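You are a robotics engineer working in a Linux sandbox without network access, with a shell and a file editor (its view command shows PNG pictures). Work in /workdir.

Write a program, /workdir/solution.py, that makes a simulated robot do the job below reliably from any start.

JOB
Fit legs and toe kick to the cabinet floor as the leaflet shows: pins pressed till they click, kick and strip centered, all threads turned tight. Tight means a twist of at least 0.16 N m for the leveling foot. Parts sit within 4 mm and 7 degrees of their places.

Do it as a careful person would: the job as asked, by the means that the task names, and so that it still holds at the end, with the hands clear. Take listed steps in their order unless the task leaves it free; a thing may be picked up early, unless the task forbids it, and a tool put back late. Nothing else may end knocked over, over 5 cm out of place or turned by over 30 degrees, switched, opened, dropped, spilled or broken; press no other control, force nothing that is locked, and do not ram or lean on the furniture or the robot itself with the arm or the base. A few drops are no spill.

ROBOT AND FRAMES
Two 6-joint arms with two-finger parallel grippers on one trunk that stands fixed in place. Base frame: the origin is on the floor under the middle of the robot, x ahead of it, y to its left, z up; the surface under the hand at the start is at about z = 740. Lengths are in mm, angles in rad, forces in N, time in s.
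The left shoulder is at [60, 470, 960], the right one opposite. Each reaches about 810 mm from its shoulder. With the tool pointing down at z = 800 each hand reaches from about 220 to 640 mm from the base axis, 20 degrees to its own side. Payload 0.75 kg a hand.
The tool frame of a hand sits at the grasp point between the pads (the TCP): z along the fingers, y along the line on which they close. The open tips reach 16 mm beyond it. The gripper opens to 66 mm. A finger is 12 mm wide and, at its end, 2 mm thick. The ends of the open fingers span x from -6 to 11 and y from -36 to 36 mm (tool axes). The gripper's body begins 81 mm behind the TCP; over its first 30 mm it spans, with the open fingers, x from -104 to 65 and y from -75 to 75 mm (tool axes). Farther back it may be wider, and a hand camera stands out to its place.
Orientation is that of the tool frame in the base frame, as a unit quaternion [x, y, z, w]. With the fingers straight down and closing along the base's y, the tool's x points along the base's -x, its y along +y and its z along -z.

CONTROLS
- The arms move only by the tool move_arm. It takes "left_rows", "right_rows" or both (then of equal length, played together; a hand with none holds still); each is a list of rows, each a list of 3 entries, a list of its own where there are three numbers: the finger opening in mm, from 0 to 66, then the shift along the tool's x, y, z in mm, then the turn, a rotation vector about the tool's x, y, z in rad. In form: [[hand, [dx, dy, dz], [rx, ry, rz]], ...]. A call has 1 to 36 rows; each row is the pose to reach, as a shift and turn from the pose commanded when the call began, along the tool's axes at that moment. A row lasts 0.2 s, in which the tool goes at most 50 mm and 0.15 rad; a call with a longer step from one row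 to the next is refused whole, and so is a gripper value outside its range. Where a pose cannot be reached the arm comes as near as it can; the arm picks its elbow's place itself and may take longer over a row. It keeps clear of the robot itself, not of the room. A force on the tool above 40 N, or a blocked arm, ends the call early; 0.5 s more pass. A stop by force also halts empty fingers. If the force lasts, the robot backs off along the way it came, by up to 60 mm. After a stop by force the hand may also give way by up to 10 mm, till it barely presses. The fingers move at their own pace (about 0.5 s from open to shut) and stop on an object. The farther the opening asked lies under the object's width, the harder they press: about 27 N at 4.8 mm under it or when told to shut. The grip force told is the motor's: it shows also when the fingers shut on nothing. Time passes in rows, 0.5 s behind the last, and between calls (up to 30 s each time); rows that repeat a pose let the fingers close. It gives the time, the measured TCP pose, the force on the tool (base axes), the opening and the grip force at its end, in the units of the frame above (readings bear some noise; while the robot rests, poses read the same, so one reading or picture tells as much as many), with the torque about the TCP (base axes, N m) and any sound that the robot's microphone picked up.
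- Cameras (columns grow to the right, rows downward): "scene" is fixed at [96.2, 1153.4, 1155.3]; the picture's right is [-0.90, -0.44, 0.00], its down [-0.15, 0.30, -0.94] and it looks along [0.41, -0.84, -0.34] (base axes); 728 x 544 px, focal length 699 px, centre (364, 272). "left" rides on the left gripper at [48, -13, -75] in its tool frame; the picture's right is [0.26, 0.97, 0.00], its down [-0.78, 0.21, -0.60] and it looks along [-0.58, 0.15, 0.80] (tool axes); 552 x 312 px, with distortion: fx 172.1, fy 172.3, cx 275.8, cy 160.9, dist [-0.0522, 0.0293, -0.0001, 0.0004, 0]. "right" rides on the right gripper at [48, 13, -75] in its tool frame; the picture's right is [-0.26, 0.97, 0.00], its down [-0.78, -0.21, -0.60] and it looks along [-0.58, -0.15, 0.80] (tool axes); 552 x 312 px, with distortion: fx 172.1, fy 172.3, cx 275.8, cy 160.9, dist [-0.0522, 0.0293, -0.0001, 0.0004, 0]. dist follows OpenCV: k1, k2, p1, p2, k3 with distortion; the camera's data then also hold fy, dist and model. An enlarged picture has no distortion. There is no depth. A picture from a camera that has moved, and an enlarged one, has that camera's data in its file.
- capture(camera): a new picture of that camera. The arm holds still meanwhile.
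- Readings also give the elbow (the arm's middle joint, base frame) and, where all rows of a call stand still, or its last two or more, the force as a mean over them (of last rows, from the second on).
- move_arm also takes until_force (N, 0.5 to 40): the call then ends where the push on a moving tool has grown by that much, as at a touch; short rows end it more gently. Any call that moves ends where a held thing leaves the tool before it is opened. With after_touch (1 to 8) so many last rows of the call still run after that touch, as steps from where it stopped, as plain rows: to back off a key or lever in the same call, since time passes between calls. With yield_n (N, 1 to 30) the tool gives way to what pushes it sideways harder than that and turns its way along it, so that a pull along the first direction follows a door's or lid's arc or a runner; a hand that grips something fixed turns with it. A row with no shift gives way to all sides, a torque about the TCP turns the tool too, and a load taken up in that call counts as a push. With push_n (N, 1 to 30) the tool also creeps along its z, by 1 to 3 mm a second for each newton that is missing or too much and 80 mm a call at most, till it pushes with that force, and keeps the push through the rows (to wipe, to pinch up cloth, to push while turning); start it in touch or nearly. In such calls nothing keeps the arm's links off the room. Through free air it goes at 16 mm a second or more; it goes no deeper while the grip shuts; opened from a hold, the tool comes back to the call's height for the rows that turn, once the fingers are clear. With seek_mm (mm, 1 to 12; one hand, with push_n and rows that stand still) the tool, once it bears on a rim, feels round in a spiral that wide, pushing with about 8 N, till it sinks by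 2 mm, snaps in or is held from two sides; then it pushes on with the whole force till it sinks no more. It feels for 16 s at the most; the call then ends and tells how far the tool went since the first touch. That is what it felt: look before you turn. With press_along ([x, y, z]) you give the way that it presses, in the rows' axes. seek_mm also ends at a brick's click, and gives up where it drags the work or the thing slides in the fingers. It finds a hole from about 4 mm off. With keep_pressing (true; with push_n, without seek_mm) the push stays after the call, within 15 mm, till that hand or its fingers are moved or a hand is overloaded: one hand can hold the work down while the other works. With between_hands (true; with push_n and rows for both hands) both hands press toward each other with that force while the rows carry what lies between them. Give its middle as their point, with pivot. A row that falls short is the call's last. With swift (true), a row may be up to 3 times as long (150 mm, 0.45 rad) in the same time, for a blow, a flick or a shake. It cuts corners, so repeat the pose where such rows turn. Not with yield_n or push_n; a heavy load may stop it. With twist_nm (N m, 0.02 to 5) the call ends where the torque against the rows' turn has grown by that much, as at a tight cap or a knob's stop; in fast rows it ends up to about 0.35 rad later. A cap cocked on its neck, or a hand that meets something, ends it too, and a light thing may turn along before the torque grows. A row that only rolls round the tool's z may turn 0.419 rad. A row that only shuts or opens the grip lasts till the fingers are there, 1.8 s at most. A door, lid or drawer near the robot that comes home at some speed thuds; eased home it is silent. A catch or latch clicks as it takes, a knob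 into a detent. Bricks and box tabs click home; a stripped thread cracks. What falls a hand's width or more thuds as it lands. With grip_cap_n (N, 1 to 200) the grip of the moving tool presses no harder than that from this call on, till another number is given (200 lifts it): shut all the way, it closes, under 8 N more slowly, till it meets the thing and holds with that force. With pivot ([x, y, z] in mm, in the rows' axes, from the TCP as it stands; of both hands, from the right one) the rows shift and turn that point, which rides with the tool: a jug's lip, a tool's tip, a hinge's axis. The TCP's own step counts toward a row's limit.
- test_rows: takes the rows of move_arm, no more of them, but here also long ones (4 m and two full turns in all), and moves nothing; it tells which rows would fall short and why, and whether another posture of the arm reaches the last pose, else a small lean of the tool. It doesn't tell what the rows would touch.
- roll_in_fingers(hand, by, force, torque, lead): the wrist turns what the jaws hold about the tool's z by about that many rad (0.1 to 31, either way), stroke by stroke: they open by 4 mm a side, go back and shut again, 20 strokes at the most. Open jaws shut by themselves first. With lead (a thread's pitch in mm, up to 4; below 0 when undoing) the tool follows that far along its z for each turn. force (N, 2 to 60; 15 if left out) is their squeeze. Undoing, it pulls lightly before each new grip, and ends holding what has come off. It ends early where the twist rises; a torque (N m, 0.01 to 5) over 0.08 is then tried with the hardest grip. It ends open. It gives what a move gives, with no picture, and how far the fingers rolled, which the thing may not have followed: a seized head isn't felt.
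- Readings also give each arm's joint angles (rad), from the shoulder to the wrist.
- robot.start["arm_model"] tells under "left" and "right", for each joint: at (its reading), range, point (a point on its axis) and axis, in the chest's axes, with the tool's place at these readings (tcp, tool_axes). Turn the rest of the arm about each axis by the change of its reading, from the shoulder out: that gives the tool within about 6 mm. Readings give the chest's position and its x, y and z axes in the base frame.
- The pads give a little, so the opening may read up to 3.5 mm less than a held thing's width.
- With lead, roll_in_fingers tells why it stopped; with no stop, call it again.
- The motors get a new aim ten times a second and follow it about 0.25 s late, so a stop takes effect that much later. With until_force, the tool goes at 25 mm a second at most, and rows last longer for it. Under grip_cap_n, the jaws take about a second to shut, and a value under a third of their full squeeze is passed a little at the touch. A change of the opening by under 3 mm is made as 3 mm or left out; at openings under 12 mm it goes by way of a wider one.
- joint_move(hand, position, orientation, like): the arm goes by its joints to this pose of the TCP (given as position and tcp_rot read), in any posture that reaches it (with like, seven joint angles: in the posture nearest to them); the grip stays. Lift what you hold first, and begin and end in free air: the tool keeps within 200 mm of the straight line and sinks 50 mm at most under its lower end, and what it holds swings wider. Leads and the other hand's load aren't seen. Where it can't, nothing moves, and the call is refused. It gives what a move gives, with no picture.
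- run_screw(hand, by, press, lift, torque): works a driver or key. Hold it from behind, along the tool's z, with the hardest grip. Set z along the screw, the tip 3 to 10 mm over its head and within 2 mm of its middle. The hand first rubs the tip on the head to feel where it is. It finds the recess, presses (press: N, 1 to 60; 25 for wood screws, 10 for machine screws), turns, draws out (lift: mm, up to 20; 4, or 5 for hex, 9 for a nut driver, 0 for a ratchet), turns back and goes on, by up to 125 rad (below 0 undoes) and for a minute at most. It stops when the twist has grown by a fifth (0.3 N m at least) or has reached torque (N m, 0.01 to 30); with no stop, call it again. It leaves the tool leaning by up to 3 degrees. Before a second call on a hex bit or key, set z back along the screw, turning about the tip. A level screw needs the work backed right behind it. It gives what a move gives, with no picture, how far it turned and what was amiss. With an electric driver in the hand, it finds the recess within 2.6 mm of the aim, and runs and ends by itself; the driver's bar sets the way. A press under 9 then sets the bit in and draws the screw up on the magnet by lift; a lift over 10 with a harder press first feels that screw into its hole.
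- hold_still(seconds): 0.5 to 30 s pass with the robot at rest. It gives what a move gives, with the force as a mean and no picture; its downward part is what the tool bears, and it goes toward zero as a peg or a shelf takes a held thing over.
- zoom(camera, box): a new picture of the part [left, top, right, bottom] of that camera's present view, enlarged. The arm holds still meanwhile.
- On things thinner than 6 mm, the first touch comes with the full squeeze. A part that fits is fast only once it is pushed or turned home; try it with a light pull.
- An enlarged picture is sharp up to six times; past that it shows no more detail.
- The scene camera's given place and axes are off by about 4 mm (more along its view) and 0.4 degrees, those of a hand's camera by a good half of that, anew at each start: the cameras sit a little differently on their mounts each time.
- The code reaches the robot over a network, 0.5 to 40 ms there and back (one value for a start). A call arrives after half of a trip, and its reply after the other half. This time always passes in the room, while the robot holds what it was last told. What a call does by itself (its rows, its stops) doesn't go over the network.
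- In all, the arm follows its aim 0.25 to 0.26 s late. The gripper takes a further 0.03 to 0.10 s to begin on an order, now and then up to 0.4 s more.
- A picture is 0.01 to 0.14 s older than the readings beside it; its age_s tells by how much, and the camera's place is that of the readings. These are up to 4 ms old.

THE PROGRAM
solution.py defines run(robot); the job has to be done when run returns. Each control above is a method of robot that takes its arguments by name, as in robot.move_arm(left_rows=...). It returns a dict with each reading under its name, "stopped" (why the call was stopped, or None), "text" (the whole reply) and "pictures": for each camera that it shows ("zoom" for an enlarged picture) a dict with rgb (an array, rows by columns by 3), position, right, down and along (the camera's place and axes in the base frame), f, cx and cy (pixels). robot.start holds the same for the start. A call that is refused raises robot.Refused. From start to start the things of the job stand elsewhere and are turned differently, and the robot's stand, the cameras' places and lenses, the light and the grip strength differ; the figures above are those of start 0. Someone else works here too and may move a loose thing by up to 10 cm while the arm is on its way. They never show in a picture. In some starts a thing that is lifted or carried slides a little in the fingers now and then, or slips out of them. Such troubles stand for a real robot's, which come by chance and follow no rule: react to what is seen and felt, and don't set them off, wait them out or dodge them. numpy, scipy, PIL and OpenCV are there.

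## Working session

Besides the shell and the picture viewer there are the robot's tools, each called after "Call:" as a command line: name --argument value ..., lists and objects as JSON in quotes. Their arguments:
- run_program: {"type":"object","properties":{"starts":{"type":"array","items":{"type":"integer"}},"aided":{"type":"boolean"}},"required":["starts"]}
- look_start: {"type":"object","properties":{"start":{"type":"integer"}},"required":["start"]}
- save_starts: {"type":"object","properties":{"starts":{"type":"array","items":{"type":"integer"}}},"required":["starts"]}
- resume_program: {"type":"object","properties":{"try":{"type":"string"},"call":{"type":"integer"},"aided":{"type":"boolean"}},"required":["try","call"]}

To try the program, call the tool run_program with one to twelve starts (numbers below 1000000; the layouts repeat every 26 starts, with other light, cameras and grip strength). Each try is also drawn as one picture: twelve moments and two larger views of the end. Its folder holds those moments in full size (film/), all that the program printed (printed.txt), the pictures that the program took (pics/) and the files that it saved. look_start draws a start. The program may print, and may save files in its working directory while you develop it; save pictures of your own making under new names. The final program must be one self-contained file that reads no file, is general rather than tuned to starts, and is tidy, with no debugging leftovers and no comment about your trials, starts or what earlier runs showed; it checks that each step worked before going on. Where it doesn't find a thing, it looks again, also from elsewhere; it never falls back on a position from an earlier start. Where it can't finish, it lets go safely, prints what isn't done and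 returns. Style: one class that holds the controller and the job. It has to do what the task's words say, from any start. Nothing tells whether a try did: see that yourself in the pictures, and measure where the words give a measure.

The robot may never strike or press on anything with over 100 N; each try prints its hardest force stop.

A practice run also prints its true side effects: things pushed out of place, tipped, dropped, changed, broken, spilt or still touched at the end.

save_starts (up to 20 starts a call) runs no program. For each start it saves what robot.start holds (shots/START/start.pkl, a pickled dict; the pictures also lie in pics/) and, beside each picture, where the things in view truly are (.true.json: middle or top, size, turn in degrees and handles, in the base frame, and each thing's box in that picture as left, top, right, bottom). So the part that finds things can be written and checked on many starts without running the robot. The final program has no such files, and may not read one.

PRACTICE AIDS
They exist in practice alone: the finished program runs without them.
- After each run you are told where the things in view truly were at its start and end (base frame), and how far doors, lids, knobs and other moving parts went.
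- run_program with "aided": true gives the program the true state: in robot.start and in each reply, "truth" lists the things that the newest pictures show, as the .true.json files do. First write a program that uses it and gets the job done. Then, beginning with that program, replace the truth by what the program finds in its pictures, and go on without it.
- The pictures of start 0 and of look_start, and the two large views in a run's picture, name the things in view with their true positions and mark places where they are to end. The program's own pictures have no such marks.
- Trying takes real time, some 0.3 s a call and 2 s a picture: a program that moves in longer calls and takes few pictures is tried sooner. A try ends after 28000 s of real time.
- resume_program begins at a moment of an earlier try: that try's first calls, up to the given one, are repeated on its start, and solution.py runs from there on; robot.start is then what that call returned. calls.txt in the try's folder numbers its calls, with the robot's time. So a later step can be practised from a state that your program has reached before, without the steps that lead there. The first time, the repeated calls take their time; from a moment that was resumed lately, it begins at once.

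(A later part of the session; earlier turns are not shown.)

```bash
cd /workdir; ls; wc -l src/*; cat build.sh; cat exp.py; cat dbg.py; cat explib.py
```

```text
__pycache__
build.sh
calib1.py
calib2.py
dbg.py
devlib.py
dims.py
dv.py
ed.py
exp.py
explib.py
fing.py
fing2.py
fr2.py
fr3.py
fr4.py
fr5.py
fr6.py
fric.py
mkstate.py
mont.py
mv.py
off.py
pics
runs
shots
solution.py
src
start0
t1.py
t2.py
t3.py
t4.py
t5.py
t6.py
t7.py
tmp
   196 src/a_geom.py
   156 src/b_model.py
   188 src/c_vis.py
   236 src/d_find.py
    81 src/e_grasp.py
   209 src/f_arm.py
   220 src/g_look.py
    96 src/h_plan.py
   131 src/i_pick.py
   256 src/j_place.py
    56 src/k_screw.py
   124 src/l_job.py
     4 src/z_run.py
  1953 total
#!/bin/bash
# usage: build.sh [experiment file]   (no argument: the final program)
cd /workdir
if [ -n "$1" ]; then cat src/[a-y]_*.py dbg.py explib.py $1 > solution.py; else cat src/[a-z]_*.py > solution.py; fi
python3 -m py_compile solution.py && rm -rf __pycache__/solution*
def run(robot):
    j=restore(robot,'024_start0/foot');h='left';a=j.arms[h];seat=j.seat;O=np.zeros(3);t=a.held.thing;SHOW[0]=1
    for k in range(4):
        if j.peck(h,seat,12,O,O): break
    j.sink(h,seat,5,3);j.release(h,14);t.T=j.panel.T@FITS['foot'].seats[0]@frame([0,0,5]);t.fitted=True;j.fitted['foot',0]=t;save(j,'foot0')
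    rest_of(j,['socket','pin','leg','foot'])


import sys, pickle, time, os, traceback, glob
np.set_printoptions(suppress=True,precision=1,linewidth=220)
_t0=time.time();_log=open('log.txt','a');_n=[0]
def log(*a):
    print(f'[{time.time()-_t0:4.0f} #{_n[0]}]',*[round(x,2) if isinstance(x,float) else x for x in a],file=_log,flush=True)
def slim(v): return dict(rgb=np.clip(v.raw,0,255).astype(np.uint8),f=v.f,cx=v.centre[0]+.5,cy=v.centre[1]+.5,T=v.T,tool=v.tool,hand=v.hand,q=v.q,width=v.width)
_mv=make_view
def make_view(p):
    v=_mv(p);v.raw=p['rgb'];v.n=_n[0];return v
class Count:
    def __init__(s,r): s._r=r
    def __getattr__(s,k):
        a=getattr(s._r,k)
        if k in('start','Refused'): return a
        def f(**kw):
            _n[0]+=1;r=a(**kw)
            if k not in('zoom','capture'):
                t=r['text'];extra=[l for l in t.split('\n') if not l.startswith(('left_','right_','chest','clock','left joints','right joints'))]
                if extra: log('TEXT',k,' | '.join(extra)[:400])
                print(_n[0],k,{a:b for a,b in kw.items() if 'rows' not in a},r.get('clock'),r['stopped'],' | '.join(extra)[:700],file=open('replies.txt','a'))
            return r
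        return f
def g6(A,B): return gap(A,B)*[1,1,1,57.3,57.3,57.3]
def save(j,name):
    pickle.dump(({k:v for k,v in vars(j).items() if k not in('robot','mishaps') and not callable(v)},_n[0]),open(f'{name}.state','wb'));log('STATE',name)
def restore(robot,f):
    d,n=pickle.load(open('/workdir/runs/'+f+'.state','rb'));j=CabinetBase.__new__(CabinetBase);vars(j).update(d);j.robot=Count(robot);_n[0]=n;j.mishaps=(Trouble,ValueError,robot.Refused)
    if not hasattr(j,'clicks'):
        j.clicks=0;j.fitted={(t.kind,t.slot):t for t in j.things if hasattr(t,'slot')}
        for (k,s),t in j.fitted.items(): t.T=j.panel.T@FITS[k].seats[s]
        for a in j.arms.values():
            a.synced=True
            if a.held: a.held.score=0;a.held.hold.pinch=apply(a.held.hold.T,a.held.hold.point)
    c=j.clicks;j.note(robot.start);j.clicks=c
    if not hasattr(j,'scene'): j.scene=lens_of(pickle.load(open('/workdir/shots/'+f.split('start')[1].split('/')[0]+'/start.pkl','rb'))['pictures']['scene'])
    return j
def overlay(view,items,name,screens=()):
    im=(255*(np.clip(view.rgb,0,255)/255)**.6).astype(np.uint8);im=cv2.resize(im,None,fx=1.5,fy=1.5,interpolation=cv2.INTER_CUBIC)
    for s,T,col in items:
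        P=visible_edges(view,s,T,screens)[0]
        for (u,v) in (project(view,P)[0]+.5)*1.5-.5: cv2.circle(im,(int(u*16),int(v*16)),12,col,-1,cv2.LINE_AA,4)
    os.makedirs('ov',exist_ok=True);cv2.imwrite(f'ov/{view.n:04d}_{name}.jpg',im[...,::-1])
_fit=fit;SHOW=[False]
def fit(s,T0,prior,views,screens=(),blur=4.,start=None):
    r=_fit(s,T0,prior,views,screens,blur,start)
    if SHOW[0] and len(views)==1 and hasattr(views[0],'n') and sys._getframe(1).f_code.co_name not in('agree','find_near','<genexpr>','sight_panel') and sys._getframe(2).f_code.co_name!='<genexpr>':
        if SHOW[0]>1: pickle.dump((_n[0],[k for k in SHAPES if SHAPES[k] is s],T0,prior,dict(rgb=views[0].raw,f=views[0].f,cx=views[0].centre[0]+.5,cy=views[0].centre[1]+.5),views[0].T,views[0].screens,screens,blur,r.T),open('fits.pkl','ab'))
        k=[k for k in SHAPES if SHAPES[k] is s];k=k[0] if k else 'x'
        overlay(views[0],[(s,T0,(255,0,0)),(s,r.T,(0,255,0))],k,screens);log('  fit',k,float(r.score),int(r.seen),g6(r.T,T0),'sd',np.round(np.sqrt(np.diag(r.cov))*[1,1,1,57.3,57.3,57.3]*10).astype(int))
    return r
def traced(name,show=lambda a,r:r):
    f=getattr(CabinetBase,name)
    def g(self,*a,**k):
        r=f(self,*a,**k);log(name,*show(self,a,r));return r
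    setattr(CabinetBase,name,g)
traced('settle',lambda j,a,r:(r,'trim',(j.arms[a[0]].trim*1e3).round()))
traced('rediscover',lambda j,a,r:(a[0].kind,middle_of(a[0])))
_send=CabinetBase.send
def _s(self,hand,poses,**o):
    r=_send(self,hand,poses,**o);a=self.arms[hand]
    pickle.dump((_n[0],hand,[inverse(hand,p) for p in poses],a.q,a.force,a.torque,r,bool(o)),open('moves.pkl','ab'));return r
CabinetBase.send=_s

def logged(name,pre=None,post=None):
    f=getattr(CabinetBase,name)
    def g(self,*a,**k):
        if pre: pre(self,*a)
        try: r=f(self,*a,**k)
        except Exception as e:
            if not hasattr(e,'told'): e.told=1;log('TROUBLE',repr(e),' < '.join(f'{x.name}:{x.lineno}' for x in traceback.extract_tb(e.__traceback__)[::-1] if x.name!='g'))
            raise
        if post: post(self,r,*a)
        return r
    setattr(CabinetBase,name,g)
def _tilt(T): return int(round(np.degrees(angle_between(T[:3,2],-EZ))))
logged('pick',lambda j,m:log('PICK',m.thing.kind,middle_of(m.thing).round(),m.hand,'cost',float(m.cost),'last',m.last,'tilt',_tilt(m.source@inv(m.hold.T)),_tilt(m.goal@inv(m.hold.T)),'lean',int(m.lean/DEG),'to',m.goal[:3,3].round()))
logged('peck',None,lambda j,r,h,seat,entry,nose,aside:log('  peck',r,aside[:2],apply(inv(seat)@j.carried(h),nose)-nose-entry*EZ))
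logged('sink',None,lambda j,r,h,seat,level,f:log('  sink',level,float(r),g6(j.carried(h),seat),j.arms[h].force))
logged('trace',None,lambda j,r,h,P,*a:log('  trace',len(P),g6(j.tool(h),P[-1]),'twist',float(j.arms[h].torque@j.tool(h)[:3,2]),'F',j.arms[h].force))
logged('sight_bar',None,lambda j,r,b:log('BAR',r,g6(inv(j.panel.T)@b.T,FITS[b.kind].seats[0])))
logged('shift',None,lambda j,r,h,seat,l:log('  shift',g6(inv(seat)@j.carried(h),frame(EZ*l))))
logged('stroke_for',None,lambda j,r,*a:log('stroke',r[0],len(r[1]),_tilt(r[1][0])))
logged('follow_panel',lambda j,h:log('follow_panel',j.panel.T[:3,3]),lambda j,r,h:log('  ->',j.panel.T[:3,3],heading(j.panel.T)/DEG))
logged('recover',lambda j:log('RECOVER',[(h,a.width,bool(a.held)) for h,a in j.arms.items()]))
def _sv(j,r):
    import resource
    log('THINGS',' '.join('%s:%.2f'%(t.kind,t.score) for t in j.things if hasattr(t,'score')),'MB',resource.getrusage(resource.RUSAGE_SELF).ru_maxrss//1024);save(j,'survey');SHOW[0]=1
logged('survey',None,_sv)
logged('complete',lambda j,k,s:log('STEP',k,s),lambda j,r,k,s:(log('DONE',k,s,'clock',j.arms['left'].reply['clock']),save(j,k+str(s))))
for _k in('insert','press','tighten','centre','park'): logged(_k)
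def rest_of(j,skip=()):
    try:
        for kind,way in FITS.items():
            for slot in range(len(way.seats)):
                if (kind,slot) not in j.fitted and (kind,slot) not in skip and kind not in skip: j.complete(kind,slot)
    except j.mishaps as e: print('Stopped',e)
    for h in SIDE: j.park(h)
```

```bash
cd /workdir; cat src/a_geom.py src/b_model.py
```

```text
"""Fit legs, clips, feet, toe kick and sealing strip to a cabinet floor panel with two arms."""
from functools import lru_cache
from types import SimpleNamespace as Record

import cv2
import numpy as np
from scipy.optimize import least_squares
from scipy.spatial import ConvexHull
from scipy.spatial.transform import Rotation

PI = np.pi
DEG = PI / 180
EX, EY, EZ = np.eye(3)


# ---------------------------------------------------------------- rigid frames

def turn(vector):
    return cv2.Rodrigues(np.asarray(vector, float))[0]


def rotvec(R):
    return Rotation.from_matrix(R[:3, :3]).as_rotvec()


def frame(p=(0, 0, 0), R=None):
    T = np.eye(4)
    T[:3, 3] = p
    if R is not None:
        T[:3, :3] = R
    return T


def inv(T):
    return frame(-T[:3, 3] @ T[:3, :3], T[:3, :3].T)


def apply(T, P):
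    return np.asarray(P) @ T[:3, :3].T + T[:3, 3]


def moved(T, shift):
    return frame(T[:3, 3] + shift, T[:3, :3])


def nudged(T, x):
    """T shifted by x[:3] and turned about its origin by x[3:], both in the outer axes."""
    return frame(T[:3, 3] + x[:3], turn(x[3:]) @ T[:3, :3])


def gap(A, B):
    """The nudge that takes B to A."""
    return np.r_[A[:3, 3] - B[:3, 3], rotvec(A[:3, :3] @ B[:3, :3].T)]


def unit(v):
    v = np.asarray(v, float)
    return v / np.maximum(np.linalg.norm(v, axis=-1, keepdims=True), 1e-9)


def norm(v):
    return float(np.linalg.norm(v))


def skew(v):
    return np.cross(np.eye(3), v)


def angle_between(a, b):
    return float(np.arccos(np.clip(unit(a) @ unit(b), -1, 1)))


def aligning(a, b):
    """The least rotation that takes direction a to direction b."""
    return turn(unit(np.cross(a, b)) * angle_between(a, b))


def heading(T):
    return float(np.arctan2(T[1, 0], T[0, 0]))


def upright(T, z):
    """T set level at height z."""
    return frame([*T[:2, 3], z], turn(EZ * heading(T)))


def spread(mm, degrees, axes=np.eye(3), lever=(0, 0, 0)):
    """Covariance of a nudge, given along axes, with the turns about a point at lever from the origin."""
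    M = np.kron(np.eye(2), axes)
    M[:3, 3:] = skew(lever) @ axes
    sigma = np.r_[np.broadcast_to(mm, 3), np.broadcast_to(degrees, 3) * DEG]
    return M @ np.diag(sigma ** 2) @ M.T


# ---------------------------------------------------------------- shapes

def shape(boxes=(), rods=(), wedges=(), rings=(), patches=(), step=1.5):
    """Convex solids with sampled edges.

    boxes: x0, x1, y0, y1, z0, z1, edge radius. rods: x, y, z0, z1, radius, edge radius.
    wedges: two level rectangles x0, x1, y0, y1, z. rings: x, y, z, radius of a bore.
    patches: x0, x1, y0, y1, z of a label.
    """
    corners, edges = [], []

    def line(a, b, n1, n2, bevel, flat=False):
        count = max(1, round(norm(b - a) / step))
        for t in (np.arange(count) + .5) / count:
            edges.append([*(a + t * (b - a)), *unit(b - a), *n1, *n2, bevel, flat])

    def circle(x, y, z, radius, n1, side, bevel, flat=False):
        for a in np.linspace(0, 2 * PI, max(14, round(2 * PI * radius / step)), endpoint=False):
            out = np.array([np.cos(a), np.sin(a), 0])
            edges.append([*([x, y, z] + radius * out), *np.cross(EZ, out), *n1, *(side * out), bevel, flat])

    def face_normal(grid, axis, side):
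        face = grid.take(side, axis)
        normal = unit(np.cross(face[1, 1] - face[0, 0], face[1, 0] - face[0, 1]))
        return normal * np.sign(normal @ (face.mean((0, 1)) - grid.mean((0, 1, 2))))

    for low, high, bevel in [((*b[:4], b[4]), (*b[:4], b[5]), b[6]) for b in boxes] + [(*w, 0) for w in wedges]:
        grid = np.array([[[[r[i], r[2 + j], r[4]] for r in (low, high)] for j in (0, 1)] for i in (0, 1)], float)
        corners.append(grid.reshape(8, 3))
        for i, j in ((0, 1), (0, 2), (1, 2)):
            for si, sj in np.ndindex(2, 2):
                line(*grid.take(sj, j).take(si, i), face_normal(grid, i, si), face_normal(grid, j, sj), bevel)
    for x, y, z0, z1, radius, bevel in rods:
        a = np.linspace(0, 2 * PI, 16, endpoint=False)
        corners.append(np.array([[x + radius * np.cos(t), y + radius * np.sin(t), z] for t in a for z in (z0, z1)]))
        circle(x, y, z0, radius, -EZ, 1, bevel)
        circle(x, y, z1, radius, EZ, 1, bevel)
    for x, y, z, radius in rings:
        circle(x, y, z, radius, EZ, 0, 0, True)
    for x0, x1, y0, y1, z in patches:
        loop = np.array([[x0, y0, z], [x1, y0, z], [x1, y1, z], [x0, y1, z]], float)
        for a, b in zip(loop, np.roll(loop, 1, 0)):
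            line(a, b, EZ, 0 * EZ, 0, True)
    planes = [np.unique(ConvexHull(c).equations.round(5), axis=0) for c in corners]
    points = np.vstack(corners)
    s = Record(corners=corners, planes=np.vstack(planes), first=np.cumsum([0] + [len(p) for p in planes[:-1]]),
               rods=rods, step=step, low=points.min(0), high=points.max(0), edges=np.reshape(edges, (-1, 14)))
    s.middle, s.radius = (s.low + s.high) / 2, norm(s.high - s.low) / 2
    p, n1, n2 = s.edges[:, :3], s.edges[:, 6:9], s.edges[:, 9:12]
    filled = sum(distance(s, p + .3 * (a * n1 + b * n2)) < 0 for a in (-1, 1) for b in (-1, 1))
    s.edges[filled != 1, 12] = 0
    s.edges[filled == 3, 6:12] = 0
    s.edges = s.edges[(filled % 2 == 1) | (s.edges[:, 13] > 0)]
    return s


def distance(s, P):
    """Lower bound of the distance from points to a shape; below zero inside it."""
    return np.maximum.reduceat(P @ s.planes[:, :3].T + s.planes[:, 3], s.first, axis=1).min(1)


def hidden(s, P, eye, skin=.25):
    """Which points the shape hides from the eye (all in the shape's frame)."""
    height = P @ s.planes[:, :3].T + s.planes[:, 3] + skin
    rate = (eye - P) @ s.planes[:, :3].T
    t = -height / np.where(abs(rate) < 1e-9, 1e-9, rate)
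    enter = np.maximum.reduceat(np.where(rate <= -1e-9, t, 0), s.first, axis=1)
    leave = np.minimum.reduceat(np.where(rate > -1e-9, t, 1), s.first, axis=1)
    return (np.maximum(enter, 0) < np.minimum(leave, 1)).any(1)


def outline(s, eye):
    """Points, tangents and weights of the edges that a shape shows to an eye in its own frame."""
    e = s.edges
    P, D, n1, n2, bevel = e[:, :3], e[:, 3:6], e[:, 6:9], e[:, 9:12], e[:, 12:13]
    ray = unit(eye - P)
    f1, f2 = (n1 * ray).sum(1), (n2 * ray).sum(1)
    rim = f1 * f2 < 0
    side = unit(np.cross(D, ray))
    side *= np.sign((side * (n1 + n2)).sum(1))[:, None]
    P = P + bevel * (np.where(rim[:, None], side, unit(n1 + n2)) - n1 - n2)
    front = (np.maximum(f1, f2) > .02) | ~n1.any(1)
    weight = np.where(rim | (e[:, 13] > 0), 1, np.where(n1.any(1) & (e[:, 12] < .6), .5, .25))
    test, P, D, weight = [e[front, :3]], [P[front]], [D[front]], [weight[front]]
    for x, y, z0, z1, radius, bevel in s.rods:
        away = eye[:2] - [x, y]
        if norm(away) > 1.05 * radius:
            z = np.arange(z0 + bevel + .5, z1 - bevel, s.step)
            for a in np.arctan2(away[1], away[0]) + np.arccos(radius / norm(away)) * np.array([-1, 1]):
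                P.append(np.c_[np.tile([x + radius * np.cos(a), y + radius * np.sin(a)], (len(z), 1)), z])
                test.append(P[-1])
                D.append(np.tile(EZ, (len(z), 1)))
                weight.append(np.ones(len(z)))
    seen = ~hidden(s, np.vstack(test), eye)
    return np.vstack(P)[seen], np.vstack(D)[seen], np.concatenate(weight)[seen]


def tube(outer, inner, z0, z1, bevel=0):
    """The four walls of a square tube, by its half widths."""
    return [(-outer, outer, inner, outer, z0, z1, bevel), (-outer, outer, -outer, -inner, z0, z1, bevel),
            (inner, outer, -inner, inner, z0, z1, bevel), (-outer, -inner, -inner, inner, z0, z1, bevel)]


# ---------------------------------------------------------------- the things of the job

TABLE = 740.
PANEL_TOP = TABLE + 18
CORNERS = [(x, y) for y in (55, -85) for x in (-150, 150)]
SOCKET_SEATS = [frame([x, y, 0], turn(EZ * PI * (x > 0))) for x, y in CORNERS]
# For each kind, in the leaflet's order: what it goes to, its seats in the panel's frame, how far above the seat
# it meets its opening, the height of the point that meets it, and the force that takes it down.
FITS = {
    'socket': Record(base='panel', seats=SOCKET_SEATS, entry=9., nose=-9., force=8.),
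    'pin': Record(base='socket', seats=[T @ frame([44, 0, 4]) for T in SOCKET_SEATS], entry=14.3, nose=-14.3, force=6.),
    'leg': Record(base='socket', seats=[frame([x, y, 4]) for x, y in CORNERS], entry=22., nose=0., force=4.),
    'clip': Record(base='leg', seats=[frame([x, y, 26]) for x, y in CORNERS[:2]], entry=68., nose=0., force=4.),
    'foot': Record(base='leg', seats=[frame([x, y, 94]) for x, y in CORNERS], entry=12., nose=0., force=3.),
    'kick': Record(base='panel', seats=[frame([0, 89.85, 29.2])], entry=24.8, nose=0., force=7.),
    'strip': Record(base='panel', seats=[frame([0, 89.85, 97.2])], entry=12., nose=0., force=7.),
}
LANES = {'kick': frame([0, 8, 0]), 'strip': frame([0, -30, 0])}
THREAD_PITCH, THREAD_TRAVEL = 2., 5.
BORES = [(side * x, row + y, 0, 3.9) for side in (-1, 1) for row in (55, -85)
         for x, y in ((162, 13), (162, -13), (124, 0), (106, 0))]
SHAPES = {
    'panel': shape([(-190, 190, -125, 125, -18, 0, 0)], rings=BORES, step=2.5,
                   patches=[(-65, 65, 53, 71, 0), (-55, 55, -40, 0, 0)]),
    'socket': shape([(-21, 56, -21, 21, 0, 4, .3), *tube(18.45, 14.45, 4, 26, .3)], rings=[(44, 0, 4, 4.6)],
                    rods=[(x, y, -9, 0, 3.4, .9) for x, y in ((-12, 13), (-12, -13), (26, 0))]),
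    'pin': shape(rods=[(0, 0, 0, 14, 8, 1.5), (0, 0, -14.3, 0, 3.5, 1.9)], step=1),
    'leg': shape([(-14, 14, -14, 14, 0, 90, 1)], [(0, 0, 90, 102, 4.4, .5)]),
    'clip': shape([*tube(18.5, 14.45, 0, 24, .3), (-14, 14, 18.5, 28.5, 0, 28, .7),
                   (-14, 14, 28.5, 41.2, 0, 3.2, .2), (-14, 14, 41.2, 45.8, 0, 28, .7)]),
    'foot': shape(rods=[(0, 0, 0, 16.3, 16.6, 0), (0, 0, 16.3, 24, 23, 1)]),
    'kick': shape([(-190, 190, -6, 6, 0, 80, 1)], step=3),
    'strip': shape([(-190, 190, -9.6, 9.6, 12, 16, .9), (-190, 190, 6.5, 9.6, 0, 12, .9),
                    (-190, 190, -9.6, -6.5, 0, 12, .9)], step=3),
    'block': shape([(-100, 100, -18, 18, 0, 20, 0)], rings=[(x, 0, 20, 4.2) for x in (-75, -25, 25, 75)], step=2.5),
    'stand': shape([(-80, 80, -17, 17, 0, 6, 0), (-80, 80, -17, -6.5, 6, 18, 0), (-80, 80, 6.5, 17, 6, 18, 0)], step=3),
    'leaflet': shape([(0, 3, -206, 206, 0, 295, 0)], step=4),
    'platform': shape([(-300, 172, -700, 700, 0, 835, 0)], [(60, y, 835, 990, 95, 0) for y in (-470, 470)], step=200),
}
LEAFLET_LEAN = turn(EY * 30 * DEG)
BODY = shape([(-30, 30, -77, 77, -108, -76, 0), (-115, -30, -25, 25, -140, -92, 0),
              (30, 65, -30, 30, -105, -68, 0), (-35, 35, -35, 35, -230, -108, 0)], step=14)
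PAD_X = 3.
FINGER_TIP = np.array([PAD_X, 0, 16])


@lru_cache(None)
def fingers(opening, grow=0.):
    """Both fingers in the tool frame, thickened by grow."""
    def level(side, x0, x1, thick, z):
        return (PAD_X + x0 - grow, PAD_X + x1 + grow, *sorted(side * np.array([opening / 2, opening / 2 + thick + grow])), z)
    return shape(wedges=[w for side in (-1, 1) for w in (
        (level(side, -22, 21, 25, -50), level(side, -5, 5, 2, 16 + grow)),
        (level(side, -26, 22, 26, -80), level(side, -22, 23, 26, -45)))], step=7)


def finger_tips(opening):
    tips = shape(wedges=[((PAD_X - 11, PAD_X + 12, *sorted(side * (opening / 2 + np.array([.8, 11.5]))), -14),
                          (PAD_X - 5, PAD_X + 5, *sorted(side * (opening / 2 + np.array([0, 1.7]))), 16))
                         for side in (-1, 1)], step=1)
    tips.edges = tips.edges[tips.edges[:, 2] > -6]
    return tips


def skin_points(s, spacing):
    """Points spread over the edges and faces of a shape."""
    points = [s.edges[:, :3], *s.corners]
    for c in s.corners:
        a, b = c[np.array(np.triu_indices(len(c), 1))[:, ::1 if len(c) == 8 else 5]]
        points += [a + t * (b - a) for t in np.linspace(0, 1, 2 + int(np.ptp(c, axis=0).max() / spacing))]
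    points = np.vstack(points)
    return points[np.unique(np.round(points / spacing), axis=0, return_index=True)[1]]


@lru_cache(None)
def hand_points(opening):
    jaws = fingers(opening)
    return np.vstack([skin_points(BODY, 16), *BODY.corners, skin_points(jaws, 7), *jaws.corners])


@lru_cache(None)
def part_points(kind):
    s = SHAPES[kind]
    return np.vstack([skin_points(s, 7 if s.radius < 100 else 12), *s.corners])


# ---------------------------------------------------------------- arm kinematics

SIDE = {'left': 1, 'right': -1}
OTHER = {'left': 'right', 'right': 'left'}
UPPER_ARM, FOREARM, HAND, ELBOW_SET = np.hypot(300, 59.55), 300., 199.8, np.arctan2(59.55, 300)
LOWEST_JOINTS = np.array([-2., -1.2, .33, -2.3, .25, -2.9])
HIGHEST_JOINTS = np.array([2., 1.17, 3., 2.3, 2.1, 2.9])
PLAY = np.array([2.7, 6.3, 7, 3, 3.5, 2.5]) / 1000
PLAY_UNDER_WEIGHT = np.array([0, .9, 0, 0, 0, 0]) / 1000
SAG = np.array([0, -2.3, -2.2, -12, -6, 0]) / 1000
STIFFNESS = np.array([55., 265, 250, 25, 90, 10])
MIDDLE_JOINTS = np.array([.6, .4, 1.5, 0, 1.2, .5])


def shoulder(hand):
    return np.array([60., 470. * SIDE[hand], 960.])


def chain(hand, q):
    """Tool pose, joint axes and points on them, for joint angles q."""
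    mirror = -SIDE[hand]
    base = turn(EZ * mirror * q[0])
    arm = base @ turn(EY * (q[1] + q[2] - PI / 2))
    rolled = arm @ turn(EX * mirror * q[3])
    R = rolled @ turn(EY * q[4]) @ turn(EX * mirror * q[5]) @ turn(EY * PI / 2)
    root = shoulder(hand)
    elbow = root + base @ [np.sin(q[1] + ELBOW_SET), 0, np.cos(q[1] + ELBOW_SET)] * UPPER_ARM
    wrist = elbow + arm[:, 0] * FOREARM
    axes = np.array([mirror * EZ, base[:, 1], base[:, 1], mirror * arm[:, 0], rolled[:, 1], mirror * R[:, 2]])
    return frame(wrist + R[:, 2] * HAND, R), axes, np.array([root, root, elbow, wrist, wrist, wrist])


def forward(hand, q):
    return chain(hand, q)[0]


def inverse(hand, T):
    """Joint angles for tool poses with the elbow up; beyond reach the arm is left stretched."""
    mirror = -SIDE[hand]
    x, y, z = np.moveaxis(T[..., :3, 3] - T[..., :3, 2] * HAND - shoulder(hand), -1, 0)
    d = np.clip(np.sqrt(x * x + y * y + z * z), 50, UPPER_ARM + FOREARM - 1e-6)
    swing = np.arctan2(y, x)
    rise = np.arccos((UPPER_ARM ** 2 + d * d - FOREARM ** 2) / (2 * UPPER_ARM * d))
    bend = np.arccos((d * d - UPPER_ARM ** 2 - FOREARM ** 2) / (2 * UPPER_ARM * FOREARM))
    q1, q2 = np.arctan2(np.hypot(x, y), z) - rise - ELBOW_SET, bend + ELBOW_SET
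    c, s, cp, sp = np.cos(swing), np.sin(swing), np.sin(q1 + q2), -np.cos(q1 + q2)
    axes = np.moveaxis(np.array([[c * cp, s * cp, -sp], [-s, c, 0 * c], [c * sp, s * sp, cp]]), (0, 1), (-2, -1))
    M = axes @ T[..., :3, :3]
    return np.stack([mirror * swing, q1, q2, mirror * np.arctan2(M[..., 1, 2], -M[..., 2, 2]),
                     np.arccos(np.clip(M[..., 0, 2], -1, 1)), mirror * np.arctan2(M[..., 0, 1], -M[..., 0, 0])], -1)


def weight_on(hand, q):
    """The torque of the arm's own weight on each joint, to scale."""
    T, axes, points = chain(hand, q)
    masses = ((points[1] + points[2]) / 2, (points[2] + points[3]) / 2, T[:3, 3] - 120 * T[:3, 2])
    return sum(((c - points)[:, 1::-1] * axes[:, :2] * [-1, 1]).sum(1) * (np.arange(6) <= last)
               for c, last in zip(masses, (1, 2, 4))) / 110


def joint_error(hand, q, error):
    """True minus read joint angles; error holds offsets, gains and sag under the arm's weight."""
    return error[:6] + error[6:12] * (q - MIDDLE_JOINTS) + error[12:18] * weight_on(hand, q)


def pointing(yaw, tilt=0., roll=0.):
    """Tool axes: fingers down, turned by yaw, their tips swung forward by tilt and to the left by roll."""
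    return turn(EZ * yaw) @ turn(-EY * tilt) @ turn(EX * roll) @ np.diag([-1., 1, -1])
```

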